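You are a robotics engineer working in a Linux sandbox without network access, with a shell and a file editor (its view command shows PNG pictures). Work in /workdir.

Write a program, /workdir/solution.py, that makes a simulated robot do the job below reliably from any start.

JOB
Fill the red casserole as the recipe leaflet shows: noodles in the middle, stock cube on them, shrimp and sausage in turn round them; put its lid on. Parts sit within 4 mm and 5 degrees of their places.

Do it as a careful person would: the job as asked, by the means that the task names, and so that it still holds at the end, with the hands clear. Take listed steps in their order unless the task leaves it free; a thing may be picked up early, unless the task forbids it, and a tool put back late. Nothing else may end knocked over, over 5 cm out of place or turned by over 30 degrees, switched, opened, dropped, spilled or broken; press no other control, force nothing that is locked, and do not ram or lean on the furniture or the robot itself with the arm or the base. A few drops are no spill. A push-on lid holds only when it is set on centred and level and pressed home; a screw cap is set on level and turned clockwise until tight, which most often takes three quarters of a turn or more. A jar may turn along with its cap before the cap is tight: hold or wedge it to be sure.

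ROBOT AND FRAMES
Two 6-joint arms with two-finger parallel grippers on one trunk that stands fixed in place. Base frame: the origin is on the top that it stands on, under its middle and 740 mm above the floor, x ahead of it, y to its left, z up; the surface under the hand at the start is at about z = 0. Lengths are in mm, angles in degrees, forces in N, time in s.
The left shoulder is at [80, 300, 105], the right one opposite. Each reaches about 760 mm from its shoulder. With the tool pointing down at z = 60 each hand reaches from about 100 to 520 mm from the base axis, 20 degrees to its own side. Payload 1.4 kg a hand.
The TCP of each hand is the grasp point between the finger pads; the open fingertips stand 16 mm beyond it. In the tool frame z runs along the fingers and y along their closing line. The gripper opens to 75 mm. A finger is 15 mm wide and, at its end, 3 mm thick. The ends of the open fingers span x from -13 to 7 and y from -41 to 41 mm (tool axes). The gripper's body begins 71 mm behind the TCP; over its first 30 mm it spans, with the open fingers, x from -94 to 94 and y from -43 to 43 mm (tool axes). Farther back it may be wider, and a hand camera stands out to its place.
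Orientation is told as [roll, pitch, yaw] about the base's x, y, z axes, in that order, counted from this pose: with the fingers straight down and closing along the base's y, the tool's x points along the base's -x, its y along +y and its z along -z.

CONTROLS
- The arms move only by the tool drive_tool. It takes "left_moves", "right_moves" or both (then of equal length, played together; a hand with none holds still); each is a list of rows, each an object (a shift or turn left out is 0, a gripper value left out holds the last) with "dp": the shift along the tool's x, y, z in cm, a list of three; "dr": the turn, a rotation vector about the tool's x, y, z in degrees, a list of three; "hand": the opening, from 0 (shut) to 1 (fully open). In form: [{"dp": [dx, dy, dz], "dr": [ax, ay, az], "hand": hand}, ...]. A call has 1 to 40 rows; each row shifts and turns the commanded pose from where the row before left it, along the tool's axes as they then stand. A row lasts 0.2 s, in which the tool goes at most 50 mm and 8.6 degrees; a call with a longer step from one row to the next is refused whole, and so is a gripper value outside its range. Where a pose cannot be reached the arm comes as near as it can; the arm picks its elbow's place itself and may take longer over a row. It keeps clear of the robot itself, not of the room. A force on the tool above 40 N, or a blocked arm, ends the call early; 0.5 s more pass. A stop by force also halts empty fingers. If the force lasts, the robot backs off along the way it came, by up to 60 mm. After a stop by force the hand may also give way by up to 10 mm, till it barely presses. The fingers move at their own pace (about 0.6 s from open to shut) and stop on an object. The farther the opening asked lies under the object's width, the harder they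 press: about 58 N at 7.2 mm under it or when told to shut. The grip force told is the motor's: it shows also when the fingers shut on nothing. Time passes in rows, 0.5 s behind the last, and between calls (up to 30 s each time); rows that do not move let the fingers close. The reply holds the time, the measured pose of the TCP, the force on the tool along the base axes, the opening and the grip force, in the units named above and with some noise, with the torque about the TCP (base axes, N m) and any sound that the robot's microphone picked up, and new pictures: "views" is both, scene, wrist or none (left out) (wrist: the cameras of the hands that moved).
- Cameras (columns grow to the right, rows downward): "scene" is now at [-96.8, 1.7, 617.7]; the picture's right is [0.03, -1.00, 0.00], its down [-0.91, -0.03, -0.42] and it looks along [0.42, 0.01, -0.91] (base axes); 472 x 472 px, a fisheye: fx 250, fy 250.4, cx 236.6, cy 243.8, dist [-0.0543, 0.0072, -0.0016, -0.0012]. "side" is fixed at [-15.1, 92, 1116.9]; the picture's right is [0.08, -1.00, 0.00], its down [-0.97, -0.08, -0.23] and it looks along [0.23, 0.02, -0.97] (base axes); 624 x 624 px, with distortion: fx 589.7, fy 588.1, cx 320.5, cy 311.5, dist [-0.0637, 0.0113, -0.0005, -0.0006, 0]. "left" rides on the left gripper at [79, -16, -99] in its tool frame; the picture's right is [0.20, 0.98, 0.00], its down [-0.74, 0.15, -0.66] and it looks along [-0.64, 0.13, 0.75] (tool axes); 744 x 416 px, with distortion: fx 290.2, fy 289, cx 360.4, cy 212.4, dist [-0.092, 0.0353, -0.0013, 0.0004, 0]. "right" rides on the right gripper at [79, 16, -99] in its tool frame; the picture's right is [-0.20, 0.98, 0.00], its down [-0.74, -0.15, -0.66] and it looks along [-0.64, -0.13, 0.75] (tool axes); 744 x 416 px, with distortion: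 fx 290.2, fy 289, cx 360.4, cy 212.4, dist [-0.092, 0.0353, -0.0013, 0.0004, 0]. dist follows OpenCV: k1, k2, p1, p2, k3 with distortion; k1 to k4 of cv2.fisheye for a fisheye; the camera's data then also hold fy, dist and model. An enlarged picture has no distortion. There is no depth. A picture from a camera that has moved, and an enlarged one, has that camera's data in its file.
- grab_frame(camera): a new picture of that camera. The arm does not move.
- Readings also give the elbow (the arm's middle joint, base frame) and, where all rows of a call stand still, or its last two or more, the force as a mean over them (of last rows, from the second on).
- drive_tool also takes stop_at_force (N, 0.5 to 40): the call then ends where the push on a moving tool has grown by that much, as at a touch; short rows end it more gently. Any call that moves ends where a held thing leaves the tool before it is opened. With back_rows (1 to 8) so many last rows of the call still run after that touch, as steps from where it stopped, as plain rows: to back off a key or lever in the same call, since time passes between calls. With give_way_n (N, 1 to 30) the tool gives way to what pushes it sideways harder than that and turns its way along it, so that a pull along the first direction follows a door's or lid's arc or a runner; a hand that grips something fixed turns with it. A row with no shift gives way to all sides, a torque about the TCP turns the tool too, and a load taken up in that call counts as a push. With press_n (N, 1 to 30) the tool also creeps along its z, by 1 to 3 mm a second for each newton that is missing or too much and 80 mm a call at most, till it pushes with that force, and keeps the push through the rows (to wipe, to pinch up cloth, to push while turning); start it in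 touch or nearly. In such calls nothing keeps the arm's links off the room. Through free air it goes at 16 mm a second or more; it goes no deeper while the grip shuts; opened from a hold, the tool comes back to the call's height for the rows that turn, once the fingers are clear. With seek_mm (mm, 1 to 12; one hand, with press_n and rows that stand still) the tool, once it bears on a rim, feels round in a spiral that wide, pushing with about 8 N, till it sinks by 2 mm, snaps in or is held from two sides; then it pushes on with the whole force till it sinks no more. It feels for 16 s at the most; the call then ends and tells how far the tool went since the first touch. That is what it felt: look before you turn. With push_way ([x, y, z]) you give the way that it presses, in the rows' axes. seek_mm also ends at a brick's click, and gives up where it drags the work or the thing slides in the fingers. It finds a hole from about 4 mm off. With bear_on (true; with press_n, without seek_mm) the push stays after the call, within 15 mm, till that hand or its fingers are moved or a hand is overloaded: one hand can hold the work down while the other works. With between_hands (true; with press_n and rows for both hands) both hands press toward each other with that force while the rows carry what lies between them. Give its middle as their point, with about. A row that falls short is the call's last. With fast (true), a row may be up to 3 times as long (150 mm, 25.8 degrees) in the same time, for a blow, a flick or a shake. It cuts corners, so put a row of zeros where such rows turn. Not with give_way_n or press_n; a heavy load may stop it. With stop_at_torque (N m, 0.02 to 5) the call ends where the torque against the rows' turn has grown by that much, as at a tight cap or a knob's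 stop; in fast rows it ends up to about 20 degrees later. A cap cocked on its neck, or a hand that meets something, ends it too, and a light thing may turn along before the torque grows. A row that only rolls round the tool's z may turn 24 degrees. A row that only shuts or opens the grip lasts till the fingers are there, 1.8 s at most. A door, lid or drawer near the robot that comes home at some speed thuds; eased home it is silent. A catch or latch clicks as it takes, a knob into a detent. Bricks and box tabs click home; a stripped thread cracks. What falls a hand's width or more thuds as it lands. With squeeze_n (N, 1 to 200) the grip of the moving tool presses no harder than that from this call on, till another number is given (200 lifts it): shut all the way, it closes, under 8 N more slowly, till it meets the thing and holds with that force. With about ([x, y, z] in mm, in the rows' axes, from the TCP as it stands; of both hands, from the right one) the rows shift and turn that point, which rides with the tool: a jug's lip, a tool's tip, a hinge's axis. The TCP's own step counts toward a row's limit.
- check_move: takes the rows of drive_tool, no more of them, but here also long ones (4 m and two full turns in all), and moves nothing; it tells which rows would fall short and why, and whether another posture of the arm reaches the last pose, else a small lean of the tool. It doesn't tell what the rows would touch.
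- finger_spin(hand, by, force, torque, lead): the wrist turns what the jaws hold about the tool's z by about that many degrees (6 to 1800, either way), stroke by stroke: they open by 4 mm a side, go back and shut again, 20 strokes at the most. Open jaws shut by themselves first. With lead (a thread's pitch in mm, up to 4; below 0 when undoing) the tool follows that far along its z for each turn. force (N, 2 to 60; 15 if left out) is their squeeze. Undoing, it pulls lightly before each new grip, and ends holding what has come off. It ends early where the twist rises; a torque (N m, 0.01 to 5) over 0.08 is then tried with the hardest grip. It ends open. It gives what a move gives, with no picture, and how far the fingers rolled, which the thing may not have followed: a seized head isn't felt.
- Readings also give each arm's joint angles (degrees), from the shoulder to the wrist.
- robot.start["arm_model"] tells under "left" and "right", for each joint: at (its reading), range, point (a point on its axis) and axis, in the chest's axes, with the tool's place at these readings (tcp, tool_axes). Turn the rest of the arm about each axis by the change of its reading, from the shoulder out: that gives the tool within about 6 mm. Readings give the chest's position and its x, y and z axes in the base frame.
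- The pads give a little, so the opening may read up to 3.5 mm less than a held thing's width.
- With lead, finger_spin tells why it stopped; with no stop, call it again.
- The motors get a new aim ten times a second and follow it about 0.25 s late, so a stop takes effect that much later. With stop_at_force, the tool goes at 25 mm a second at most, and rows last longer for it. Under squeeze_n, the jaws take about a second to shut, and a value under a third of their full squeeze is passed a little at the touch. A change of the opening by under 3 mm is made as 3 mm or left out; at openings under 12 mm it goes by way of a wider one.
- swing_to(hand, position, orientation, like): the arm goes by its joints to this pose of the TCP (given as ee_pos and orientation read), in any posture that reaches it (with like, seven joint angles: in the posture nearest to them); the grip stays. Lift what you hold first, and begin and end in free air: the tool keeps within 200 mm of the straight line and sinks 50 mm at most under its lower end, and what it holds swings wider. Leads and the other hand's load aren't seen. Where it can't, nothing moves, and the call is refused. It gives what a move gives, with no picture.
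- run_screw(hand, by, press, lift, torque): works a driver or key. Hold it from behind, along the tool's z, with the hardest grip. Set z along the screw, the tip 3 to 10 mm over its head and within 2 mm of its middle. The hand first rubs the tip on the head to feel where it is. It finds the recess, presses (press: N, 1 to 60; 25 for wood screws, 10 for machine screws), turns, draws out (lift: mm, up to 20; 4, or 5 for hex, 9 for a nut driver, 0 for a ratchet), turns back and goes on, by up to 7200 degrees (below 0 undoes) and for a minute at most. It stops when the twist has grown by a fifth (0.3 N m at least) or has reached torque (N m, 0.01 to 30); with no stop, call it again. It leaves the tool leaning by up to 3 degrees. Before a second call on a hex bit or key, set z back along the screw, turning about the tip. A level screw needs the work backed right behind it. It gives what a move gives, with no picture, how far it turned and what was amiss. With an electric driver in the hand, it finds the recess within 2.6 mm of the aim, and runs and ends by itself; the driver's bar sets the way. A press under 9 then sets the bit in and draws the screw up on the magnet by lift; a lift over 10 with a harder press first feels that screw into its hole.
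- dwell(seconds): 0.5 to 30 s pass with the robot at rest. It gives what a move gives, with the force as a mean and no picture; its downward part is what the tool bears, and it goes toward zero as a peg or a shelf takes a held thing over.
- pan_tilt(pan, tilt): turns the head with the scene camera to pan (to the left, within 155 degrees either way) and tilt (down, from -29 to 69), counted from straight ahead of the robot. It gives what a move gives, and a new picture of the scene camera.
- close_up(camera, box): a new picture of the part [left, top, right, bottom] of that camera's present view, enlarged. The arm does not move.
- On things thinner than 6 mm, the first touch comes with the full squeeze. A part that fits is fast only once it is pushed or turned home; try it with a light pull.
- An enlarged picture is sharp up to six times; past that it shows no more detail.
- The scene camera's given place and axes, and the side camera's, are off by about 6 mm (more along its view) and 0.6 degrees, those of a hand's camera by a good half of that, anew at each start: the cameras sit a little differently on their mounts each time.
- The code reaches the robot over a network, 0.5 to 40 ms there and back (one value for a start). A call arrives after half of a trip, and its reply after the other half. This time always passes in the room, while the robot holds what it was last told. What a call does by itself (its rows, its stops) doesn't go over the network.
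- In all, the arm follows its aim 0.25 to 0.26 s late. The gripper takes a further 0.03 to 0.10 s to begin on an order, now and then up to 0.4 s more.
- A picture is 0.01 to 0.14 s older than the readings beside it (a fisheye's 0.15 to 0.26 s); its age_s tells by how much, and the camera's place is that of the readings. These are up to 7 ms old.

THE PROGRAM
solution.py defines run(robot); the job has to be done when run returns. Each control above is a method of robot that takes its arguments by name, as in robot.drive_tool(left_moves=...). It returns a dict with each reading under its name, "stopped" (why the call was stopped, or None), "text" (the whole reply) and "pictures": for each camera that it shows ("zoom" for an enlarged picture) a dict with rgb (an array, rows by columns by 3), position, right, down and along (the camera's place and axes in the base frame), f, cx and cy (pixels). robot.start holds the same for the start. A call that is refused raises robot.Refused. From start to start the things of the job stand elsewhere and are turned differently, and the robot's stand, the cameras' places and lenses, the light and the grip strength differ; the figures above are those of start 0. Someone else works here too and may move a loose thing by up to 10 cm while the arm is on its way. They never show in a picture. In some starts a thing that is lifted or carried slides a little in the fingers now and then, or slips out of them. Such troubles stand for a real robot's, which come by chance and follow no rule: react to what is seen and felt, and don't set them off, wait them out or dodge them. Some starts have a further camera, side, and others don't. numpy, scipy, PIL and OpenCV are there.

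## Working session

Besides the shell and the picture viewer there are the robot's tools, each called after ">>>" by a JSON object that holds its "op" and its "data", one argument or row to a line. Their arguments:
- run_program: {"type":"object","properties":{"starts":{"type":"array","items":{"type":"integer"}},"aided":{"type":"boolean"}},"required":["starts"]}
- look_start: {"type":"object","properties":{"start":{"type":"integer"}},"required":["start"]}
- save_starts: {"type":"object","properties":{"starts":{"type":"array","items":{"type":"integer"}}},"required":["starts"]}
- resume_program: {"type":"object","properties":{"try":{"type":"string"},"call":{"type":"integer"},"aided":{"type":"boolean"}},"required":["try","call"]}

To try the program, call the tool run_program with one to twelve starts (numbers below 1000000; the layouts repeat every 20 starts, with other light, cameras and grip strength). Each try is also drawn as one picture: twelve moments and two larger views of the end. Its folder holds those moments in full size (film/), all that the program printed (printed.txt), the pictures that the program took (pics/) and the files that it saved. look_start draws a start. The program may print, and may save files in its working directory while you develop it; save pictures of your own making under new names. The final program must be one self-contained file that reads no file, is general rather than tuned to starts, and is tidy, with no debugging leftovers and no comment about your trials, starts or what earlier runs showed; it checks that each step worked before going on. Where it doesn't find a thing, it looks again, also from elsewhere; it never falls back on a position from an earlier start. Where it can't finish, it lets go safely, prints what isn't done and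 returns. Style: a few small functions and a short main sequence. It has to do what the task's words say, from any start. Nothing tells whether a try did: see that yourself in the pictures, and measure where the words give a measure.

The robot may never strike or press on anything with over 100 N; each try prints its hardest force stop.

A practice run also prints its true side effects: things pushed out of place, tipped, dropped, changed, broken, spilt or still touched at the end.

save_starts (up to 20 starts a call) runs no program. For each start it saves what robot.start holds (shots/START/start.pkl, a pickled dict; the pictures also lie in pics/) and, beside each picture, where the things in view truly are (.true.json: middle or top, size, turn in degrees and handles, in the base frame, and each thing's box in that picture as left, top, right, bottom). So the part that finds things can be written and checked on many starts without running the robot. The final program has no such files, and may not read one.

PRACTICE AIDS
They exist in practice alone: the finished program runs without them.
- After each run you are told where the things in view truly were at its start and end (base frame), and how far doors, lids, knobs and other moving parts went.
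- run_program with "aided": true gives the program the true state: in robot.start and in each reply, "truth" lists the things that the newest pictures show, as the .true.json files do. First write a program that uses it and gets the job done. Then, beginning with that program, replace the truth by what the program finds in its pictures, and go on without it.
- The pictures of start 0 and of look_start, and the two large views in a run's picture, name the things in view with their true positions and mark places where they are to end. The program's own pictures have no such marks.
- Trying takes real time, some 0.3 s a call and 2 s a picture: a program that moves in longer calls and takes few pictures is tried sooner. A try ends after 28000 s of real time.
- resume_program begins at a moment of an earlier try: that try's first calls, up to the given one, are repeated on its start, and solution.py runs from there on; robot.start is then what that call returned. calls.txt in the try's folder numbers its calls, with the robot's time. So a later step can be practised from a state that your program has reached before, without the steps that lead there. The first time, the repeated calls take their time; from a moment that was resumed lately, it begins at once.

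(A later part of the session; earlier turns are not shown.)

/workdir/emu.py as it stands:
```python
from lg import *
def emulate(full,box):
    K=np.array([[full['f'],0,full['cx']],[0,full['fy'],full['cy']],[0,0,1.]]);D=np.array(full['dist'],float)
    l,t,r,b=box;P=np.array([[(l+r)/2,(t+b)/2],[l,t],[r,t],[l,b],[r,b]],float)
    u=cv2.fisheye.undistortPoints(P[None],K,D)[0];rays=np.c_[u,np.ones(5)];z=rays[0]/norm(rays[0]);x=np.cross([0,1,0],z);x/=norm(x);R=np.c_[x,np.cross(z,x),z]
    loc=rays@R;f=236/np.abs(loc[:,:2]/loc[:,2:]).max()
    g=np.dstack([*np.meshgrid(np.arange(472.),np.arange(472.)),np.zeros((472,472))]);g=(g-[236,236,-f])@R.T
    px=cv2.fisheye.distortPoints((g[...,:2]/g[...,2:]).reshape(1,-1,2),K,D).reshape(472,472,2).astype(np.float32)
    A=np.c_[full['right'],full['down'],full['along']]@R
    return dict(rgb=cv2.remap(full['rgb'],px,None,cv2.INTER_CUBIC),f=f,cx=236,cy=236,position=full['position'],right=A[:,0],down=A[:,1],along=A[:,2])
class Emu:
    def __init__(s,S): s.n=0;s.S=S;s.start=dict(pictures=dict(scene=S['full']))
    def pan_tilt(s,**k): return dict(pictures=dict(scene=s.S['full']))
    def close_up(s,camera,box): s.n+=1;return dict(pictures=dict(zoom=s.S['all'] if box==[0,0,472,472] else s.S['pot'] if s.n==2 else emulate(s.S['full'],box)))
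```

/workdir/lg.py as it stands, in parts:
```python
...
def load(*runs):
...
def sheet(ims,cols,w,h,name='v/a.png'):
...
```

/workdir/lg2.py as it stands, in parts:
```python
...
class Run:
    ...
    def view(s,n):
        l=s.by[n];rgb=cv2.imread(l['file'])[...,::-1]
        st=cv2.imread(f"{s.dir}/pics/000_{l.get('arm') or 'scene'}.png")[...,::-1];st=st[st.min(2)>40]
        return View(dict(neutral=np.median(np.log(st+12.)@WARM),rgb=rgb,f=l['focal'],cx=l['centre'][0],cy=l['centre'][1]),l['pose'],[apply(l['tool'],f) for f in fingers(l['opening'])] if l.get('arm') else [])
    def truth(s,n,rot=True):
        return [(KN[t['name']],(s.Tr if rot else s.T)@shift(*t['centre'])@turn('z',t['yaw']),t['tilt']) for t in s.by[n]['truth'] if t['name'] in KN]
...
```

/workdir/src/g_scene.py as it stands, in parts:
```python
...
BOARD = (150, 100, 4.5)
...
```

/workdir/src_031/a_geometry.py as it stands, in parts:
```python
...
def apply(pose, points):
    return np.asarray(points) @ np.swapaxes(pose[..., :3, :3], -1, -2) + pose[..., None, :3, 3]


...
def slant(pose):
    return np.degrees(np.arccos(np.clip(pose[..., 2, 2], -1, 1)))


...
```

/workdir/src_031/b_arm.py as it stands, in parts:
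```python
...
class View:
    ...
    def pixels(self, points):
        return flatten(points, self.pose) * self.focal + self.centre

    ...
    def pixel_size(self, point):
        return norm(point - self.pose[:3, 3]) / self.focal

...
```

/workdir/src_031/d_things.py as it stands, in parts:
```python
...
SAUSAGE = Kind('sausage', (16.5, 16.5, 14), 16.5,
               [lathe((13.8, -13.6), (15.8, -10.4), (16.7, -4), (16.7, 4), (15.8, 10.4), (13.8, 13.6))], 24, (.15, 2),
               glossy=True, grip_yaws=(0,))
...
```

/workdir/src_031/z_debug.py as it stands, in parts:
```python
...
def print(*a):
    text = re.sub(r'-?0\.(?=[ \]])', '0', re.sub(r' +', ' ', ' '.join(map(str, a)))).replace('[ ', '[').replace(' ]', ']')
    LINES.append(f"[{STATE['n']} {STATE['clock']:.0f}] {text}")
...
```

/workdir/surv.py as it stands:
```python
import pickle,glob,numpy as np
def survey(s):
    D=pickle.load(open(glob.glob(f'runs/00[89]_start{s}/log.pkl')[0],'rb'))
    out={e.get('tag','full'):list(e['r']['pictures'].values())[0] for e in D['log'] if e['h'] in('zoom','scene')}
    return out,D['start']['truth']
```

```bash
cd /workdir && cat score.py; python3 score.py runs/031_* runs/030_* | cut -c1-260
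```

```text
import sys
from lg import *
def score(T,tag):
    pot=[t for t in T if t['name']=='red casserole'][0];P=shift(*pot['centre'][:2])@turn('z',pot['yaw']);out=[];worst=0
    for kind,places in RECIPE:
        for place in P@places:
            c=[t for t in T if KN.get(t['name']) is kind]
            if not c: out.append(kind.name[:2]+'?');continue
            t=min(c,key=lambda t:norm(t['centre'][:2]-place[:2,3]));d=norm(t['centre'][:2]-place[:2,3])
            per=360/kind.turns;y=0 if kind is SAUSAGE else (t['yaw']-heading(place)+per/2)%per-per/2
            bad='!' if d>4 or abs(y)>5 or t['tilt']>5 or abs(t['centre'][2]-place[2,3])>3 else ''
            out.append(f"{kind.name[:2]}{d:.1f}"+(f"/{y:.0f}" if kind is not SAUSAGE else '')+bad)
    for t in T:
        if t['name']=='casserole lid': out.append(f"lid{norm(np.subtract(t['centre'],pot['centre'])[:2]):.1f} z{t['centre'][2]:.0f} t{t['tilt']}")
    print(tag,' '.join(out))
if __name__=='__main__':
  for r in sys.argv[1:]:
    C,_=pickle.load(open(f'{r}/calls.pkl','rb'));last={}
    for c in C:
        if c[3]:
            names={t['name'] for t in c[3]}
            for nm in names:
                ts=[t for t in c[3] if t['name']==nm]
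                if nm not in last or len(ts)>=len(last[nm]): last[nm]=ts
    for T in last.values():
        for t in T: t['centre']=np.array(t['centre'])
    score([t for T in last.values() for t in T],r.split('/')[-1])
031_start61 no2.3/0 no2.6/0 sh1.3/1 sh2.4/0 sh0.6/-1 sh0.9/1 sa2.2 sa1.1 sa0.8 sa1.2 st2.2/1 lid259.9 z29 t0
031_start64 no2.0/-1 no2.2/-2 sh1.7/1 sh1.1/1 sh1.3/2 sh2.0/2 sa1.2 sa1.6 sa2.5 sa1.2 st2.0/0 lid2.0 z89 t0
031_start65 no2.5/-2 no0.3/-2 sh0.6/-1 sh1.7/1 sh1.1/1 sh0.4/1 sa0.6 sa0.6 sa1.2 sa1.0 st1.0/1 lid1.0 z89 t0
031_start67 no1.3/0 no2.3/1 sh2.2/1 sh3.3/2 sh1.3/1 sh0.3/2 sa0.7 sa0.7 sa0.7 sa1.6 st2.0/1 lid2.0 z89 t0
031_start70 no0.8/0 no0.8/2 sh1.1/0 sh1.6/1 sh1.3/2 sh2.1/2 sa2.1 sa1.5 sa2.5 sa1.6 st1.0/-1 lid0.0 z89 t0
031_start71 no0.5/2 no1.8/2 sh1.5/1 sh2.4/2 sh2.8/1 sh2.6/2 sa1.6 sa0.7 sa1.6! sa3.6 st2.2/0 lid1.0 z89 t0
031_start72 no2.5/-3 no1.3/-1 sh0.5/0 sh1.4/1 sh1.9/-1 sh0.6/1 sa1.8 sa2.1 sa2.0 sa2.0 st1.0/0 lid1.0 z89 t0
031_start74 no0.3/-2 no2.5/-2 sh1.8/-1 sh0.4/1 sh0.4/2 sh0.4/0 sa1.2 sa0.4 sa1.6 sa1.1 st2.0/0 lid2.2 z89 t0
031_start77 no1.6/1 no1.3/2 sh1.9/0 sh1.3/-1 sh2.0/3 sh1.3/0 sa1.2 sa0.3 sa2.3 sa0.7! st1.4/0 lid0.0 z89 t0
031_start78 no1.3/1 no2.6/0 sh1.6/2 sh1.3/1 sh1.1/1 sh2.4/2 sa1.7 sa1.6! sa2.8 sa1.5 st0.0/1 lid2.0 z89 t0
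031_start79 no1.8/2 no0.2/2 sh1.7/2 sh1.1/2 sh2.2/1 sh0.3/2 sa1.0 sa1.0 sa3.4! sa1.2! st1.0/0 lid1.0 z89 t0
031_start99 no1.0/1 no2.1/1 sh1.9/1 sh1.1/2 sh1.7/0 sh1.1/2 sa1.6 sa2.0 sa1.0 sa1.0! st1.0/0 lid0.0 z89 t0
030_start51 no1.6/0 no2.2/2 sh1.1/1 sh1.3/-1 sh2.7/3 sh3.4/0 sa3.4 sa0.3 sa1.7 sa1.2! st1.4/0 lid2.2 z89 t0
030_start52 no1.8/-2 no2.2/0 sh1.9/1 sh0.6/1 sh1.0/2 sh0.5/1 sa1.1 sa0.5 sa2.7 sa1.5 st1.4/-1 lid2.0 z89 t0
030_start55 no2.7/1 no2.0/0 sh0.3/0 sh1.1/1 sh0.7/2 sh2.0/2 sa2.4 sa0.7 sa0.7 sa1.2 st1.4/-1 lid2.0 z89 t0
030_start56 no0.2/-2 no0.2/-4 sh0.7/0 sh0.9/2 sh2.3/1 sh0.9/2 sa2.7 sa2.0 sa2.0 sa2.0 st2.0/-1 lid2.0 z89 t0
030_start60 no1.0/2 no1.6/0 sh2.0/1 sh1.1/0 sh1.1/2 sh0.3/2 sa0.3 sa2.1 sa1.3 sa2.0 st1.0/1 lid0.0 z89 t0
030_start62 no0.2/0 no3.0/-3 sh1.7/0 sh1.7/1 sh0.7/2 sh0.9/2 sa2.4 sa1.0 sa2.0 sa2.0 st1.4/1 lid2.2 z89 t0
030_start63 no2.0/0 no2.7/0 sh0.3/1 sh3.5/2 sh1.6/2 sh2.9/1 sa1.7 sa1.3 sa1.6 sa3.3 st2.0/0 lid1.4 z89 t0
030_start66 no1.2/-1 no2.3/-2 sh4.1/0! sh2.5/1 sh1.1/0 sh2.5/0 sa2.1 sa2.6 sa2.6 sa1.3 st2.2/-1 lid3.0 z89 t0
030_start68 no1.9/-1 no3.0/-2 sh1.6/2 sh2.3/1 sh0.5/-1 sh2.4/-2 sa2.7 sa1.8 sa2.0 sa2.0 st1.4/-1 lid1.4 z89 t0
030_start69 no1.2/1 no1.0/0 sh1.9/0 sh1.3/2 sh1.1/2 sh1.9/3 sa1.0 sa2.3 sa1.6 sa2.4 st1.0/0 lid1.0 z89 t0
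030_start73 no0.8/-1 no2.2/0 sh1.1/0 sh1.9/2 sh1.6/0 sh2.1/1 sa2.0 sa1.6 sa2.0 sa1.2 st1.0/0 lid2.0 z89 t0
030_start79 no0.8/0 no3.0/1 sh1.3/0 sh2.5/3 sh2.3/1 sh2.5/2 sa1.0 sa1.0 sa108.2! sa1.6! st354.2/-36! lid251.1 z29 t0
```

```bash
cd /workdir && ls shots/2 shots/2/pics; python3 - <<'E'
import json,glob
for s in range(0,20):
    fs=sorted(glob.glob(f'shots/{s}/pics/*scene*.true.json'))+sorted(glob.glob(f'shots/{s}/*scene*.true.json'))
    if not fs: continue
    T=json.load(open(fs[0]))
    T=T if isinstance(T,list) else T.get('things',T)
    b=[t for t in T if 'board' in t['name']]
    for t in T:
        if t.get('tilt',0)>8 and 'leaflet' not in t['name']:
            print(s,t['name'],t['centre'],t['yaw'],t['tilt'],'| board',b[0]['centre'] if b else None,b[0]['yaw'] if b else None)
print(T[0])
E
```

```text
shots/2:
pics
start.pkl

shots/2/pics:
000_left.json
000_left.png
000_left.true.json
000_right.json
000_right.png
000_right.true.json
000_scene.json
000_scene.png
000_scene.true.json
000_side.json
000_side.png
000_side.true.json
0 smoked sausage chunk [89.0, -162.0, 17.0] -84.0 90 | board None None
0 stock cube [365.0, -204.0, 11.0] 9.0 90 | board None None
3 boiled shrimp [120.0, -128.0, 14.0] -79.0 31 | board [276.0, -385.0, 3.0] -90.0
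4 boiled shrimp [214.0, -110.0, 12.0] 120.0 26 | board [376.0, -385.0, 3.0] -90.0
4 boiled shrimp [213.0, -189.0, 12.0] -2.0 20 | board [376.0, -385.0, 3.0] -90.0
5 smoked sausage chunk [163.0, -202.0, 18.0] 8.0 25 | board None None
5 stock cube [479.0, -195.0, 14.0] -164.0 19 | board None None
7 boiled shrimp [405.0, -198.0, 14.0] -104.0 39 | board [376.0, -285.0, 3.0] -90.0
7 smoked sausage chunk [209.0, -192.0, 17.0] -158.0 17 | board [376.0, -285.0, 3.0] -90.0
8 smoked sausage chunk [110.0, -167.0, 18.0] -107.0 23 | board None None
11 boiled shrimp [212.0, -54.0, 11.0] 118.0 22 | board [376.0, -335.0, 3.0] -90.0
11 smoked sausage chunk [255.0, -265.0, 19.0] -86.0 69 | board [376.0, -335.0, 3.0] -90.0
12 smoked sausage chunk [212.0, -114.0, 18.0] -11.0 27 | board [376.0, -235.0, 3.0] -90.0
14 boiled shrimp [165.0, -205.0, 11.0] 83.0 24 | board [326.0, -385.0, 3.0] -90.0
14 smoked sausage chunk [161.0, -289.0, 18.0] 154.0 25 | board [326.0, -385.0, 3.0] -90.0
16 boiled shrimp [220.0, -12.0, 14.0] 163.0 31 | board [376.0, -285.0, 3.0] -90.0
16 smoked sausage chunk [212.0, -179.0, 18.0] 70.0 28 | board [376.0, -285.0, 3.0] -90.0
16 smoked sausage chunk [528.0, -204.0, 18.0] 42.0 37 | board [376.0, -285.0, 3.0] -90.0
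17 smoked sausage chunk [248.0, -214.0, 19.0] 24.0 71 | board [376.0, -285.0, 3.0] -90.0
18 smoked sausage chunk [201.0, -281.0, 17.0] -4.0 90 | board [376.0, -385.0, 3.0] -90.0
18 boiled shrimp [220.0, -195.0, 13.0] 94.0 45 | board [376.0, -385.0, 3.0] -90.0
19 smoked sausage chunk [141.0, -213.0, 17.0] 174.0 90 | board None None
19 smoked sausage chunk [213.0, -214.0, 19.0] -11.0 71 | board None None
{'name': 'red casserole', 'centre': [271.0, 150.0, 34.0], 'size': [225.0, 303.0, 68.0], 'yaw': -90.0, 'tilt': 0, 'foot_top_z': [0.0, 68.0], 'box': [187, 147, 272, 234]}
```

```bash
cd /workdir && cat > t74.py <<'E'
import sys,pickle,numpy as np
for r in sys.argv[1:]:
    C,_=pickle.load(open(f'{r}/calls.pkl','rb'));prev=set();print(r);k=0
    for c in C:
        if not c[3]: continue
        for t in c[3]:
            if ('sausage chunk' in t['name'] or 'cube' in t['name']) and t['tilt']>45 and t['centre'][2]<30:
                key=(t['name'][:8],tuple(np.round(np.array(t['centre'])/6)),round(t['tilt']/8),round(t['yaw']/20))
                if key not in prev: 
                    prev.add(key); k+=1
                    if k<14: print('  ',c[0],round(c[2]),t['name'][:8],t['centre'],t['yaw'],t['tilt'])
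    print('  board',[ (t['centre'],t['size']) for c in C if c[3] for t in c[3] if 'board' in t['name']][:1])
E
python3 t74.py runs/031_start71 runs/031_start77 runs/031_start78 runs/031_start79 runs/030_start60; cat t71.py; cat lg2.py | head -60
```

```text
runs/031_start71
   1 3 smoked s [255.0, -265.0, 19.0] -86.0 69
   735 1077 smoked s [256.0, -265.0, 19.0] -88.0 69
   741 1089 smoked s [282.0, -136.0, 28.0] -29.0 133
   742 1090 smoked s [270.0, -129.0, 23.0] -29.0 180
   773 1135 smoked s [303.0, 136.0, 24.0] -76.0 179
   774 1136 smoked s [306.0, 135.0, 20.0] -76.0 179
  board [([376.0, -335.0, 3.0], [115.0, 300.0, 6.0])]
runs/031_start77
   1 3 smoked s [248.0, -214.0, 19.0] 24.0 71
   758 1118 smoked s [347.0, -39.0, 28.0] -111.0 135
   759 1119 smoked s [335.0, -46.0, 23.0] -120.0 180
   789 1166 smoked s [324.0, 82.0, 25.0] -126.0 180
   790 1167 smoked s [323.0, 79.0, 19.0] -127.0 180
   793 1170 smoked s [322.0, 81.0, 19.0] -126.0 179
  board [([376.0, -285.0, 3.0], [115.0, 300.0, 6.0])]
runs/031_start78
   1 3 smoked s [201.0, -281.0, 17.0] -4.0 90
   438 690 smoked s [201.0, -282.0, 17.0] -83.0 90
   445 703 smoked s [269.0, -125.0, 26.0] -31.0 154
   446 704 smoked s [263.0, -122.0, 23.0] -31.0 180
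   477 750 smoked s [394.0, 113.0, 25.0] 60.0 179
   478 751 smoked s [392.0, 114.0, 21.0] 60.0 179
   479 752 smoked s [392.0, 114.0, 20.0] 60.0 179
   523 812 smoked s [392.0, 118.0, 26.0] 60.0 180
   525 814 smoked s [393.0, 118.0, 21.0] 60.0 180
   526 815 smoked s [393.0, 118.0, 19.0] 60.0 180
  board [([376.0, -385.0, 3.0], [115.0, 300.0, 6.0])]
runs/031_start79
   1 3 smoked s [141.0, -213.0, 17.0] 174.0 90
   1 3 smoked s [213.0, -214.0, 19.0] -11.0 71
   587 891 smoked s [212.0, -214.0, 19.0] -10.0 70
   593 902 smoked s [349.0, -86.0, 29.0] 24.0 134
   598 906 smoked s [351.0, -84.0, 28.0] 23.0 132
   601 909 smoked s [351.0, -98.0, 23.0] 31.0 180
   632 957 smoked s [241.0, 81.0, 27.0] -41.0 179
   633 957 smoked s [242.0, 80.0, 22.0] -41.0 179
   635 959 smoked s [242.0, 80.0, 19.0] -41.0 180
   699 1009 smoked s [142.0, -210.0, 17.0] 82.0 91
   705 1020 smoked s [291.0, -97.0, 26.0] -167.0 90
   706 1021 smoked s [291.0, -97.0, 26.0] -66.0 90
   732 1065 smoked s [292.0, -97.0, 26.0] 40.0 90
  board [([255.0, -90.0, 5.0], [200.0, 300.0, 9.0])]
runs/030_start60
   1 3 smoked s [89.0, -162.0, 17.0] -84.0 90
   1 3 stock cu [365.0, -204.0, 11.0] 9.0 90
   770 1106 smoked s [272.0, -108.0, 29.0] 119.0 90
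   771 1107 smoked s [273.0, -107.0, 27.0] 119.0 90
   793 1147 smoked s [272.0, -106.0, 26.0] 121.0 90
  board [([265.0, -85.0, 5.0], [200.0, 300.0, 9.0])]
import sys
from lg2 import *
R=Run(sys.argv[1])
ims=[]
for n in map(int,sys.argv[4:]):
    v=R.view(n);ims.append((str(n),v.rgb))
sheet(ims,int(sys.argv[2]),int(sys.argv[3]),int(int(sys.argv[3])*.7))
from lg import *
KN['casserole lid']=KNOB
def kind_of(kd):
    k={k.name:k for k in (NOODLES,SHRIMP,SAUSAGE,CUBE,KNOB,PEPPER)}.get(kd[0],OTHER)
    return POSTURES[k][1] if kd[1] else k
class Run:
    def __init__(s,name):
        s.dir=f'/workdir/runs/{name}';s.log=pickle.load(open(s.dir+'/log.pkl','rb'));s.by={l['n']:l for l in s.log}
        for l,f in zip(s.log,sorted(glob.glob(s.dir+'/pics/*_zoom.png'),key=lambda f:int(f.split('/')[-1].split('_')[0]))): l['file']=f
        s.pot0=[l['pot'] for l in s.log if l['pot'] is not None][0]
        T=[t for l in s.log for t in (l['truth'] or []) if t['name']=='red casserole']
        if T: P=shift(*T[0]['centre'][:2])@turn('z',T[0]['yaw']);P=min(P@turn('z',[0,180]),key=lambda p:difference(p,s.pot0)[1]);s.T=shift(*(s.pot0-P)[:3,3])   # truth -> program frame (shift only)
        if T: s.Tr=s.pot0@inv(P)
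    def view(s,n):
        l=s.by[n];rgb=cv2.imread(l['file'])[...,::-1]
        st=cv2.imread(f"{s.dir}/pics/000_{l.get('arm') or 'scene'}.png")[...,::-1];st=st[st.min(2)>40]
        return View(dict(neutral=np.median(np.log(st+12.)@WARM),rgb=rgb,f=l['focal'],cx=l['centre'][0],cy=l['centre'][1]),l['pose'],[apply(l['tool'],f) for f in fingers(l['opening'])] if l.get('arm') else [])
    def truth(s,n,rot=True):
        return [(KN[t['name']],(s.Tr if rot else s.T)@shift(*t['centre'])@turn('z',t['yaw']),t['tilt']) for t in s.by[n]['truth'] if t['name'] in KN]
    def scene(s,n):
        l=s.by[n];sc=Scene.__new__(Scene);sc.pot,sc.board,sc.lid=l['pot'],l['board'],l['lid'];sc.things=[Thing(kind_of(k),p) for k,p in l['things']];sc.walls=[];sc.failures=[];sc.stops=[];return sc
def rebuild(R):
    sc=Scene.__new__(Scene);l=R.log[3];sc.pot=R.pot0;wide=R.view(R.log[2]['n']);sc.things=[]
    sc.find_board_and_lid(wide);sc.walls,sc.depth=find_leaflets(wide,sc.pot,sc.board);return sc,wide
```

```bash
cd /workdir && for r in 031_start71 031_start77 031_start78 031_start79 031_start99 030_start60 030_start51; do echo $r; grep -B2 -A5 "meas sau L" runs/$r/dbg.txt | cut -c1-170; done
```

```text
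031_start71
[720 1044]  move sausage [258. -261. 17.] right 81 -> [165. -13. 16.] 0.0
[723 1054]  size sausage [-2. 0.3 0] 0.75
[728 1070]  meas sau L tilt 0.0 q 0.75 <-0.4 -2.4 2.8 1 t69>
[728 1070]  hover [-0.5 -0.9 -0.3 0 0 1.2] cost 29 tool 12.0
[735 1077]  grip 32.1 of 33.4 left [0.5 1. 0.2 -0.8 0 -0.1] <-0.4 -2.4 2.8 1 t69> <0.6 -2.4 2.8 -1 t69>
[738 1085]  held [-0.1 -0.9 -0.1 -0.1 0.8 -0.6] 0.9 32.1 <-0.9 -0.6 1.2 0 t133>
[744 1094]  down [0.2 -0.5 -0.2 -0.2 -0.1 0.7] error [0 0 0] <-0.8 -1.5 0.7 1 t133> <-12.8 5.5 -4.3 1 t180>
[750 1098] no0.33 no0.33 sh0.28 sh0.61 sh0.16 sh0.27 sa0.29 sa0.46 sa0.59
031_start77
[686 983]  move sausage [243. -207. 16.] right 81 -> [255. -126. 26.] 0.0
[689 996]  size sausage [1.8 -0.6 -2.5] 0.77
[695 1008]  meas sau L tilt 15.0 q 0.74 <1.3 -1.6 1.4 -62 t71>
[695 1008]  hover [0 -1.3 3.6 -2. 14.6 10.5] cost 18 tool 14.0
[702 1022]  meas sau tilt 0.0 q 0.74 <1.5 -2.1 3.5 0 t71>
[702 1022]  hover [1. 0.3 -1.9 0 -14.7 5.7] cost 28 tool 5.0
[710 1034]  meas sau L tilt 27.0 q 0.76 <1.1 -1.7 0.5 -61 t71>
[710 1034]  hover [-0.2 -0.4 3. 23.2 14.4 5.5] cost 18 tool 14.0
[716 1046]  meas sau L tilt 0.0 q 0.64 <3.3 -1.6 1.0 -60 t71>
[716 1046]  hover [-0.2 1.7 -1.4 -24.2 -12.7 2.2] cost 38 tool 24.0
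[716 1046] Looking again: the fingers have no room beside the sausage
[725 1060]  ring [-1.2 -0.5 -0.5 0 0.1 0] 109
[734 1060]  insp sa1.0<0.9 0.2 0.1 0 t0>
[735 1069] no0.68 no0.46 sh0.30 sh0.59 sh0.53 sh0.42 sa0.04 sa0.47 sa0.66
[736 1069]  move sausage [244. -208. 18.] left 34 -> [345. -36. 27.] 64.0
[738 1080]  size sausage [5.4 1.7 0] 0.78
[745 1098]  meas sau L tilt 0.0 q 0.78 <0.1 -1.9 -2.1 -62 t71>
[745 1098]  hover [1.5 -2.1 3.1 0 0 0.7] cost 34 tool 28.0
[750 1104]  grip 31.9 of 33.4 left [1.6 0.6 -0.1 0.1 0.6 -0.2] <0.1 -1.9 -2.1 -62 t71> <-0.9 -0.9 -2.1 -60 t71>
[753 1111]  held [0.2 -0.4 1.2 -0.1 0.2 2.3] 0.98 31.9 <0.2 -0.3 -0.9 41 t135>
[761 1123]  down [-0.5 0.2 0.3 -0.1 0.3 -0.6] error [0 0 0] <0.4 1.7 0.7 39 t135> <-11.5 -5.3 -4.3 30 t180>
[767 1130] no0.68 no0.46 sh0.30 sh0.59 sh0.53 sh0.42 sa0.04 sa0.47 sa0.66
031_start78
[424 646]  move sausage [201. -278. 16.] right 24 -> [270 -123. 27.] 64.0
[427 668]  size sausage [-0.6 0.8 0] 0.93
[433 684]  meas sau L tilt 0.0 q 0.9 <-4.9 2.7 1.2 -1 t90>
[433 684]  hover [-0.3 -2. -0.6 0 0 -0.4] cost 25 tool 12.0
[438 690]  grip 32.2 of 33.4 left [-1.2 0.3 0.8 0.2 0.9 0.1] <-4.9 2.7 1.2 -1 t90> <-4.9 1.7 1.2 -80 t90>
[441 698]  held [0.4 0.6 0.1 0 0.4 -0.3] 0.99 32.2 <-3.7 0.5 1.1 3 t154>
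[448 708]  down [-1. 0 0 -0.4 0 1.] error [0 0 0] <-5.0 1.8 -1.3 -2 t154> <-10.9 4.9 -4.3 -2 t180>
[454 712] no0.66 no0.64 sh0.26 sh0.29 sh0.55 sh0.53
031_start79
[573 851]  move sausage [206. -218. 16.] right 69 -> [285. -104. 27.] 64.0
[576 868]  size sausage [-2.2 0.2 0.2] 0.75
[581 885]  meas sau L tilt 0.0 q 0.77 <1.0 -0.0 0.9 78 t71>
[581 885]  hover [-0.3 -1.2 1.4 0 0 1.7] cost 27 tool 12.0
[587 891]  grip 32.6 of 33.4 left [-0.2 0.3 0 -0.6 0.1 -0.2] <1.0 -0.0 0.9 78 t71> <-0.0 0.0 0.9 79 t70>
[590 898]  held [-1.4 0.1 -1.2 0 0.6 -0.5] 0.93 32.6 <-0.5 -1.0 -1.4 -67 t134>
[603 912]  down [1.4 0.3 -0.4 0.1 -0.1 0.1] error [0 0 0] <-0.2 -0.2 0.7 -69 t132> <-0.3 -14.2 -4.3 -60 t180>
[609 918] no0.59 no0.29 sh0.47 sh0.47 sh0.21 sh0.30 sa0.17 sa0.29
--
[664 977]  move sausage [129. -215. 16.] right 80 -> [285. -104. 27.] 64.0
[667 988]  size sausage [2.7 -2.6 -0.1] 0.91
[692 1002]  meas sau L tilt 0.0 q 0.83 <-0.5 0.6 -0.3 -89 t90>
[692 1002]  hover [-0.9 1.9 0.9 0 0 -0.6] cost 107 tool 12.0
[698 1008]  LACK [-2.1 -1.1 -3. -0.1] 3.9
[699 1009]  grip 26.9 of 27.2 left [-2.9 1.7 -2.4 -0.6 -0.4 0.1] <-0.5 0.6 -0.3 -89 t90> <0.5 3.6 -0.3 -1 t91>
[702 1015]  held [-3.4 0 -0.9 -0.1 -0.7 -0.9] 0 26.9 <-0.0 2.3 0.2 13 t91>
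[708 1024]  down [0 -0.2 -0.4 -0.8 -0.3 0] error [0 0 0] <-0.3 2.4 0.5 72 t90> <-0.3 2.4 0.5 -7 t90>
--
[715 1028]  move sausage [284. -103. 25.] left 27 -> [240 -44. 27.] 64.0
[717 1042]  size sausage [5.2 2.2 -0.1] 0.88
[723 1056]  meas sau L tilt 0.0 q 0.89 <-1.6 -0.5 3.2 -7 t90>
[723 1056]  hover [-1.2 -2.5 -2.6 0 0 -0.6] cost 28 tool 28.0
[732 1065]  grip 32.2 of 33.4 left [-3.9 0.6 -1.6 -0.1 -0.6 0.5] <-1.6 -0.5 3.2 -7 t90> <-0.6 -0.6 3.2 -81 t90>
[735 1072]  held [2.4 0.4 -0.8 0 3.5 0.6] 0.93 32.2 <-1.1 -1.8 4.1 1 t154>
[742 1082]  down [0.3 0.4 0.5 0.1 -0.2 -0.1] error [0 0 0] <-2.6 -1.3 2.7 -1 t154> <-9.6 -5.2 -4.3 -1 t180>
[748 1089] no0.63 no0.29 sh0.47 sh0.53 sh0.25 sh0.35 sa0.17 sa0.26 sa0.24
031_start99
[637 955]  move sausage [217. -212. 16.] right 77 -> [330 -96. 27.] 64.0
[640 974]  size sausage [-3. 0.8 0.2] 0.74
[646 992]  meas sau L tilt 0.0 q 0.76 <0.7 -0.7 0.7 78 t71>
[646 992]  hover [-0.3 -2.1 1.5 0 0 1.6] cost 27 tool 12.0
[653 1000]  grip 32.0 of 33.4 left [0.1 -0.9 0.9 0.1 0.7 0.3] <0.7 -0.7 0.7 78 t71> <0.7 -0.7 0.7 78 t71>
[656 1007]  held [-0.3 1.4 -0.7 0 0.9 -0.8] 0.93 32.0 <-2.5 -0.5 -0.5 -68 t135>
[666 1020]  down [0.8 0 -0.5 0.3 0.3 -0.1] error [0 0 0] <-1.3 0.2 0.7 -68 t135> <-8.3 -10.8 -4.3 -60 t180>
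[672 1024] no0.56 no0.69 sh0.43 sh0.66 sh0.60 sh0.42 sa0.46 sa0.46
--
[733 1091]  move sausage [139. -209. 16.] right 84 -> [330 -36. 26.] 0.0
[736 1102]  size sausage [3.7 -2.9 0] 0.91
[764 1116]  meas sau L tilt 0.0 q 0.82 <-0.9 -0.8 -0.0 -89 t90>
[764 1116]  hover [-1.8 3. 0.6 0 0 -0.1] cost 111 tool 0.0
[773 1125]  grip 27.5 of 27.2 left [-1.8 3.8 -1.1 -0.5 0.8 0.1] <-0.9 -0.8 -0.0 -89 t90> <1.1 5.2 -0.0 17 t91>
[776 1131]  held [0.4 -0.6 -1.5 -0.2 0.3 1.4] 0.85 26.9 <-0.3 -0.4 -0.0 35 t91>
[783 1142]  down [-0.2 0 0.3 0 -0.1 0.1] error [0 0 0] <-0.5 0.8 0.5 47 t90> <-0.5 0.8 0.5 2 t90>
[789 1146] no0.53 no0.66 sh0.40 sh0.60 sh0.53 sh0.34 sa0.42 sa0.41 sa0.23
[790 1146]  move sausage [195. -35. 25.] left 27 -> [375. -83. 27.] 64.0
[792 1159]  size sausage [0.7 -0.5 -0.1] 0.88
[798 1175]  meas sau L tilt 0.0 q 0.85 <0.5 -0.8 3.0 2 t90>
[798 1175]  hover [-0.4 -1.9 -2.4 0 0 0.3] cost 28 tool 12.0
[803 1182]  grip 32.0 of 33.4 left [1. -0.4 1.9 0.1 0.8 0.1] <0.5 -0.8 3.0 2 t90> <0.5 -0.8 3.0 -13 t90>
[806 1188]  held [-0.4 0.2 -0.4 0 0.6 0.5] 0.95 32.0 <-0.1 3.5 -0.2 -1 t27>
[816 1201]  down [1. -0.2 0.6 0 -0.1 0.1] error [0 0 0] <-0.3 2.3 -1.3 0 t23> <3.6 8.3 -4.3 0 t0>
[822 1207] no0.53 no0.66 sh0.40 sh0.60 sh0.53 sh0.34 sa0.42 sa0.41 sa0.23
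030_start60
[728 1060]  move sausage [83. -158. 16.] right 33 -> [375. -13. 27.] 64.0
[730 1071]  size sausage [0.3 0.1 0.2] 0.92
[759 1087]  meas sau L tilt 0.0 q 0.93 <1.1 1.1 -0.5 89 t90>
[759 1087]  hover [0.3 0.4 0.9 0 0 -1.2] cost 88 tool 20.0
[764 1092]  grip 26.6 of 27.2 left [-1.2 0.3 0.9 -0.3 0.5 0.3] <1.1 1.1 -0.5 89 t90> <0.1 0.0 -0.5 90 t90>
[767 1102]  held [0.7 -2.2 -0.4 -0.3 -0.3 0.1] 0.96 26.6 <-1.8 2.1 0.6 90 t90>
[774 1111]  down [-0.7 0.1 0.6 -0.1 -0.3 0] error [0 0 0] <-1.7 3.2 1.5 90 t90> <-1.7 3.2 0.5 90 t90>
[780 1115] no0.36 no0.45 sh0.33 sh0.14 sh0.35 sh0.24 sa0.49 sa0.16 sa0.28
[781 1115]  move sausage [269. -100 25.] right 25 -> [225. -43. 27.] 64.0
[784 1128]  size sausage [-0.6 -1.1 0] 0.94
[789 1142]  meas sau L tilt 0.0 q 0.88 <0.8 1.6 1.2 88 t90>
[789 1142]  hover [-0.8 0.2 -0.7 0 0 0.3] cost 26 tool 12.0
[793 1147]  grip 32.6 of 33.4 left [-1.4 1.6 0.9 -0.1 0.4 -0.1] <0.8 1.6 1.2 88 t90> <-0.2 2.6 1.2 90 t90>
[796 1154]  held [0 -0.6 0.1 0 0.2 0] 1.0 32.6 <-0.8 0.6 0.8 62 t26>
[805 1166]  down [-0.8 -0.4 0 -0.1 0.3 0.5] error [0 0 0] <-2.3 0.7 -0.3 63 t27> <-10.3 -0.4 -4.3 61 t0>
[811 1170] no0.36 no0.45 sh0.33 sh0.14 sh0.35 sh0.24 sa0.49 sa0.16 sa0.28
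030_start51
[839 1188]  move sausage [253. -275. 17.] right 78 -> [195. -85. 16.] 0.0
[842 1201]  size sausage [-1.3 2.7 -2.4] 0.73
[847 1212]  meas sau L tilt 0.0 q 0.73 <-4.2 0.7 1.4 -0 t69>
[847 1212]  hover [-0.8 -0.5 3.6 0 0 33.6] cost 17 tool 14.0
[853 1226]  meas sau L tilt 0.0 q 0.73 <-4.2 0.4 1.8 -0 t69>
[853 1226]  hover [0.3 0 -0.4 0 0 0] cost 27 tool 12.0
[858 1231]  grip 31.9 of 33.4 left [-0.4 0.5 0.3 -0.5 0.1 0] <-4.2 0.4 1.8 -0 t69> <-4.2 0.4 1.8 -1 t69>
[861 1239]  held [-1.4 1.8 -1.4 0.1 0.4 -0.1] 0 31.9 <-4.0 2.1 0.5 1 t133>
[868 1249]  down [1. 0.5 0.2 0.1 0 0] error [0 0 0] <-3.3 3.4 0.7 -1 t134> <-14.2 10.5 -4.3 -1 t180>
[874 1253] no0.25 no0.77 sh0.61 sh0.19 sh0.38 sh0.60 sa0.24 sa0.50 sa0.54
```

```bash
cd /workdir && cat > t75.py <<'E'
import sys
from lg2 import *
cases=[('031_start71',(723,728,738)),('031_start77',(738,745,753)),('031_start78',(427,433,441)),('031_start79',(576,581,590)),('031_start79',(717,723,735)),('031_start99',(792,798,806)),('030_start60',(784,789,796))]
ims=[]
for r,ns in cases:
    R=Run(r)
    for n in ns:
        n=max(k for k in R.by if k<=n and R.by[k].get('arm'))
        v=R.view(n);l=R.by[n]
        ts=[t for t in R.truth(n) if t[0] is SAUSAGE and t[2]>15 and not norm(t[1][:2,3]-R.pot0[:2,3])<90 or t[0] is SAUSAGE and t[1][2,3]>60]
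        at=l['at'] if l['at'] is not None else l['tool'][:3,3]
        t=min(ts,key=lambda t:norm(t[1][:3,3]-at))
        c=v.pixels(t[1][None,:3,3])[0];s=28/v.pixel_size(t[1][:3,3])
        M=np.float32([[s/150,0,c[0]-s],[0,s/150,c[1]-s]])
        ims.append((f'{r[4:]} {n} t{t[2]} px{1/v.pixel_size(t[1][:3,3]):.1f}',cv2.warpAffine(v.rgb,M,(300,300),flags=cv2.WARP_INVERSE_MAP|cv2.INTER_LINEAR)))
sheet(ims,6,300,300)
E
python3 t75.py
```

```text
(no output)
```

View /workdir/v/a.png

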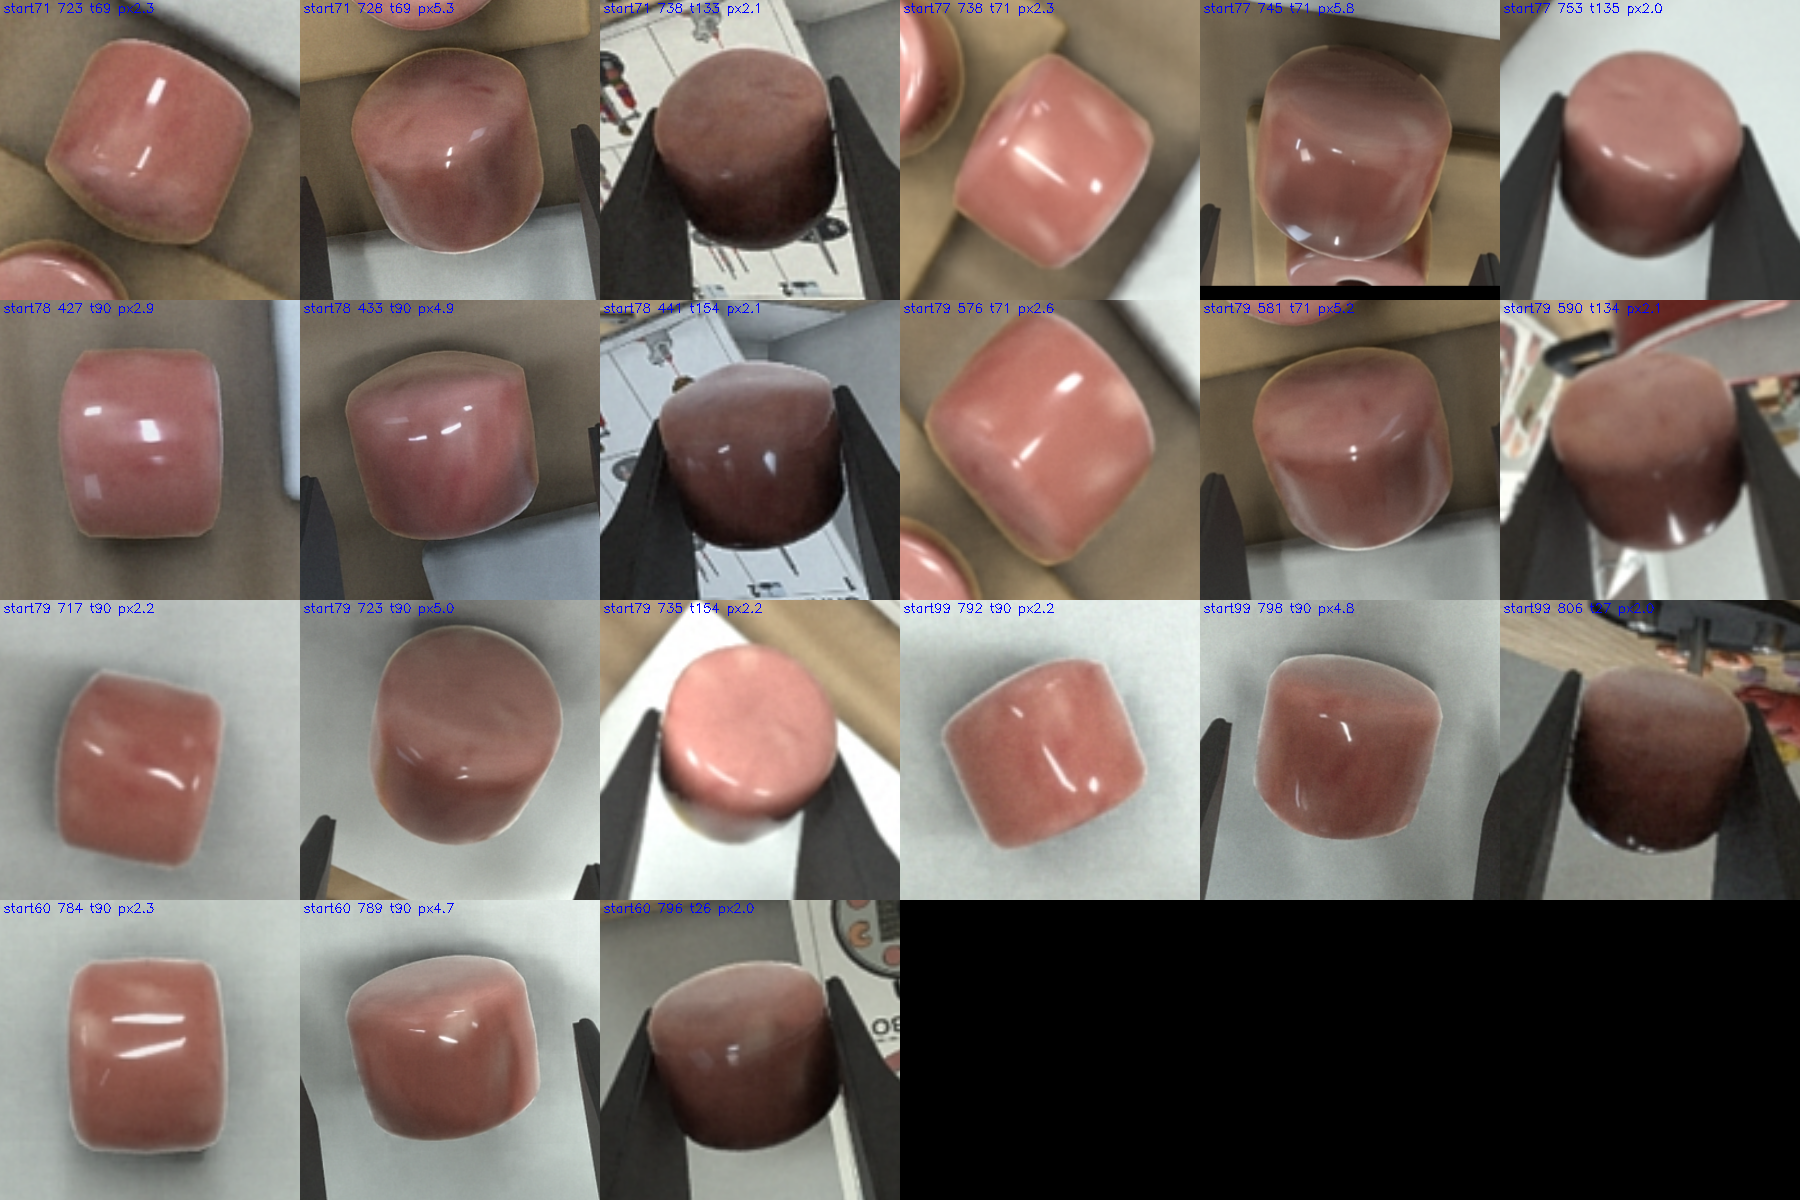

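```bash
cd /workdir && cat > t76.py <<'E'
import sys
from lg2 import *
for r in sys.argv[1:]:
    try: C,N=pickle.load(open(f'{r}/calls.pkl','rb'));log=pickle.load(open(f'{r}/log.pkl','rb'))
    except Exception: continue
    board=[l['board'] for l in log if l.get('board') is not None]
    if not board: continue
    board=board[0]
    moves=[(a,b) for a,b in zip(N,N[1:]) if a['tag']=='take' and b['tag']=='down' and 'frame' in a]
    for i,(a,b) in enumerate(moves):
        if 45<slant(b['frame'])<75:
            T=[c[3] for c in C if c[0]>b['n']+2 and c[3]]
            nm={'sausage':'sausage chunk','stock cube':'stock cube'}[a['kind']]
            ts=[t for t in T[0] if nm in t['name']]
            if not ts: continue
            t=min(ts,key=lambda t:norm(np.array(t['centre'])[:2]-b['frame'][:2,3]))
            sign=np.sign(b['frame'][2,0])*(1 if t['tilt']<90 else -1)
            top=sign*a['frame'][:3,0];at=a['frame'][:3,3];steps=1
            for a2,b2 in moves[:i][::-1]:
                if a2['kind']==a['kind'] and norm((b2['frame'][:3,3]-at)[:2])<30:
                    s=np.sign(b2['frame'][:3,0]@top);top=s*a2['frame'][:3,0];at=a2['frame'][:3,3];steps+=1
            loc=apply(inv(board),[at])[0];d=board[:3,:3].T@top
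            near=np.clip(loc[:2],[-150,-100],[150,100]) if False else np.clip(loc[:2],-np.array(BOARD[:2]),BOARD[:2])
            out=loc[:2]-near
            print(r[5:],int(r.split('start')[1])%20,a['kind'],'steps',steps,'end tilt',t['tilt'],'at',at.round(),'local',loc[:2].round(),'out',out.round(),'top',d[:2].round(2),'dot',(d[:2]@out/max(norm(out),1e-6)).round(2))
E
python3 t76.py runs/02[4-9]_* runs/03* | sort -k2,2n
```

```text
028_start40 0 sausage steps 1 end tilt 180 at [ 102. -154.   16.] local [-174.  -80.] out [-24.   0.] top [-1.  -0.1] dot 0.99
028_start40 0 stock cube steps 1 end tilt 0 at [ 379. -198.   10.] local [ 103. -124.] out [  0. -24.] top [ 0.1 -1. ] dot 0.99
030_start60 0 sausage steps 2 end tilt 0 at [  84. -158.   18.] local [-179.  -74.] out [-29.   0.] top [-1.  -0.1] dot 1.0
030_start60 0 stock cube steps 1 end tilt 0 at [ 363. -196.   11.] local [  98. -122.] out [  0. -22.] top [ 0.1 -1. ] dot 0.99
030_start68 8 stock cube steps 2 end tilt 0 at [ 197. -214.   15.] local [ -73. -122.] out [  0. -22.] top [-0.5 -0.8] dot 0.81
030_start69 9 stock cube steps 1 end tilt 90 at [649.  16.  11.] local [293.   4.] out [143.   0.] top [ 0.9 -0.4] dot 0.91
030_start69 9 stock cube steps 2 end tilt 0 at [649.  16.  11.] local [293.   4.] out [143.   0.] top [ 0.9 -0.4] dot 0.91
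030_start51 11 sausage steps 1 end tilt 180 at [ 252. -273.   17.] local [-120. -123.] out [  0. -23.] top [ 0.1 -1. ] dot 1.0
031_start71 11 sausage steps 1 end tilt 180 at [ 257. -261.   16.] local [-117. -123.] out [  0. -23.] top [ 0. -1.] dot 1.0
029_start57 17 sausage steps 1 end tilt 180 at [ 245. -208.   21.] local [-129. -122.] out [  0. -22.] top [-0.1 -1. ] dot 0.96
031_start77 17 sausage steps 1 end tilt 180 at [ 247. -208.   21.] local [-123. -122.] out [  0. -22.] top [-0.1 -1. ] dot 1.0
029_start58 18 sausage steps 1 end tilt 180 at [ 197. -285.   16.] local [-175.  -89.] out [-25.   0.] top [-1.   0.1] dot 1.0
031_start78 18 sausage steps 1 end tilt 180 at [ 200. -279.   16.] local [-174.  -93.] out [-24.   0.] top [-1.   0.1] dot 1.0
029_start59 19 sausage steps 1 end tilt 180 at [ 212. -205.   19.] local [ -38. -125.] out [  0. -25.] top [ 0. -1.] dot 1.0
029_start59 19 sausage steps 2 end tilt 0 at [ 142. -205.   18.] local [-108. -125.] out [  0. -25.] top [-0.1 -1. ] dot 0.99
030_start79 19 sausage steps 1 end tilt 180 at [ 205. -218.   18.] local [ -43. -126.] out [  0. -26.] top [ 0. -1.] dot 1.0
031_start79 19 sausage steps 1 end tilt 180 at [ 205. -218.   18.] local [ -43. -126.] out [  0. -26.] top [ 0. -1.] dot 1.0
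031_start79 19 sausage steps 2 end tilt 180 at [ 134. -217.   17.] local [-114. -125.] out [  0. -25.] top [-0.1 -1. ] dot 0.99
031_start99 19 sausage steps 1 end tilt 180 at [ 216. -211.   18.] local [ -42. -125.] out [  0. -25.] top [ 0. -1.] dot 1.0
031_start99 19 sausage steps 2 end tilt 0 at [ 146. -211.   17.] local [-112. -125.] out [  0. -25.] top [-0.1 -1. ] dot 0.99
```

```bash
cd /workdir && cp -r src src_032pre && cat t11.py && cat ed.py && grep -n "stops\|resting(" src/*.py | cut -c1-170
```

```text
# offline planning on the surveyed scenes
from emu import *
from surv import survey
class Fake:
    def __init__(s,S): s.S=S;s.start=dict(pictures=dict(scene=S['full']));s.seq=['all','pot','all','near','far']
    def pan_tilt(s,**k): return dict(pictures=dict(scene=s.S['full']))
    def close_up(s,**k): return dict(pictures=dict(zoom=s.S[s.seq.pop(0)]))
Arm.allowed=lambda *a:True
def mkarm(name):
    a=Arm.__new__(Arm);a.name=name;a.side=1 if a.name=='left' else -1;a.origin=shift(60,300*a.side,105);a.flaws=FLAWS.copy();a.opening=75
    a.mount=pickle.load(open('runs/013_start1/log.pkl','rb'))['log'][0 if name=='left' else -1]['mount'];return a
if __name__=='__main__':
  arms=[mkarm(n) for n in('left','right')]
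  for s in map(int,sys.argv[1:]):
    S,T=survey(s);sc=Scene(Emu(S));F=Fake(S);F.seq=['near','far'];sc.robot=F;sc.things=sc.scan(0,[]);out=[];t0=time.time()
    for t in sc.things:   # true postures
        m=min(T,key=lambda x:norm(x['centre'][:2]-t.middle[:2]))
        if t.kind.upright and m['tilt']<50: t.kind=t.kind.upright;t.pose=shift(*t.middle[:2],m['centre'][2])@turn('z',m['yaw'])
    limits={(k,n):.6 for k,p in RECIPE for n in range(len(p))}
    for i in range(22):
        step=open_step(sc,limits)
        if not step: break
        kind,numbers,spare=step;places=sc.pot@dict(RECIPE)[kind][numbers];real=places
        if kind is NOODLES and len(numbers)==1: places=shift(*(places[:,:3,3]-sc.pot[:3,3]).T*[[.5],[.5],[0]])@places
        try: m=choose_move(arms,arms,sc,spare,np.vstack(places[:,None]@alike(kind)))
        except Trouble as e: out.append(f'FAIL {[x.middle.round() for x in spare]}');break
        ins=sc.inside(m.goal[:3,3]);out.append(f"{kind.name[:2]}{m.arm.name[0].upper()}{m.cost:.0f}"+('' if ins else f'>{slant(m.goal):.0f}'))
        m.thing.pose=m.goal
        if kind is NOODLES and ins and len(numbers)==1: m.thing.pose=real[0]
        if slant(m.goal)>40: m.thing.kind=kind;p=m.goal[:3,3];m.thing.pose=shift(*p[:2],sc.ground(p,kind)+kind.half[2])
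    k=Thing(KNOB,sc.lid@shift(z=KNOB_Z))
    try: m=choose_move(arms,arms,sc,[k],sc.pot@shift(z=SEAT_Z+KNOB_Z)@alike(KNOB));out.append(f'lid{m.arm.name[0]}{m.cost:.0f}')
    except Trouble: out.append('LIDFAIL')
    print(s,' '.join(out),'t%.0f'%(time.time()-t0),flush=True)
def sub(f,a,b,n=1):
    f='/workdir/src/'+f if '/' not in f else f
    s=open(f).read();assert s.count(a)>=1,(f,a);open(f,'w').write(s.replace(a,b) if n==0 else s.replace(a,b,n))
def between(f,a,b,new):
    f='/workdir/src/'+f if '/' not in f else f
    s=open(f).read();i=s.index(a);j=s.index(b,i) if b else len(s);open(f,'w').write(s[:i]+new+s[j:])
src/e_sight.py:32:        stops = np.arange(0, way[-1], max(kind.half) / 14)
src/e_sight.py:33:        behind, points, ahead = (np.array([np.interp(stops + lead, way, axis, period=way[-1]) for axis in loop.T]).T
src/f_plan.py:266:    worth -= 20 * sum(norm(points - stop, axis=1) < 40 for stop in scene.stops) ** 2
src/f_plan.py:275:def resting(kind, spots, tipped=0):
src/f_plan.py:284:    options, frames = grasps(kind.family), resting(kind.family, spots).reshape(-1, 4, 4)
src/f_plan.py:290:    stops = np.vstack([resting(kind, spots, tipped).reshape(-1, 4, 4) for tipped, _ in ways])
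src/f_plan.py:292:    return [move for arm in movers for move in possible_moves(arm, scene, thing, stops, costs, rough=True)]
src/g_scene.py:101:        self.stops = []          # where things were set down on their way
src/h_moves.py:246:        scene.stops.append(goal[:3, 3])
src/h_moves.py:263:        goals = np.vstack([resting(load.thing.kind, free_spots(scene, load.thing)).reshape(-1, 4, 4), goals])
```

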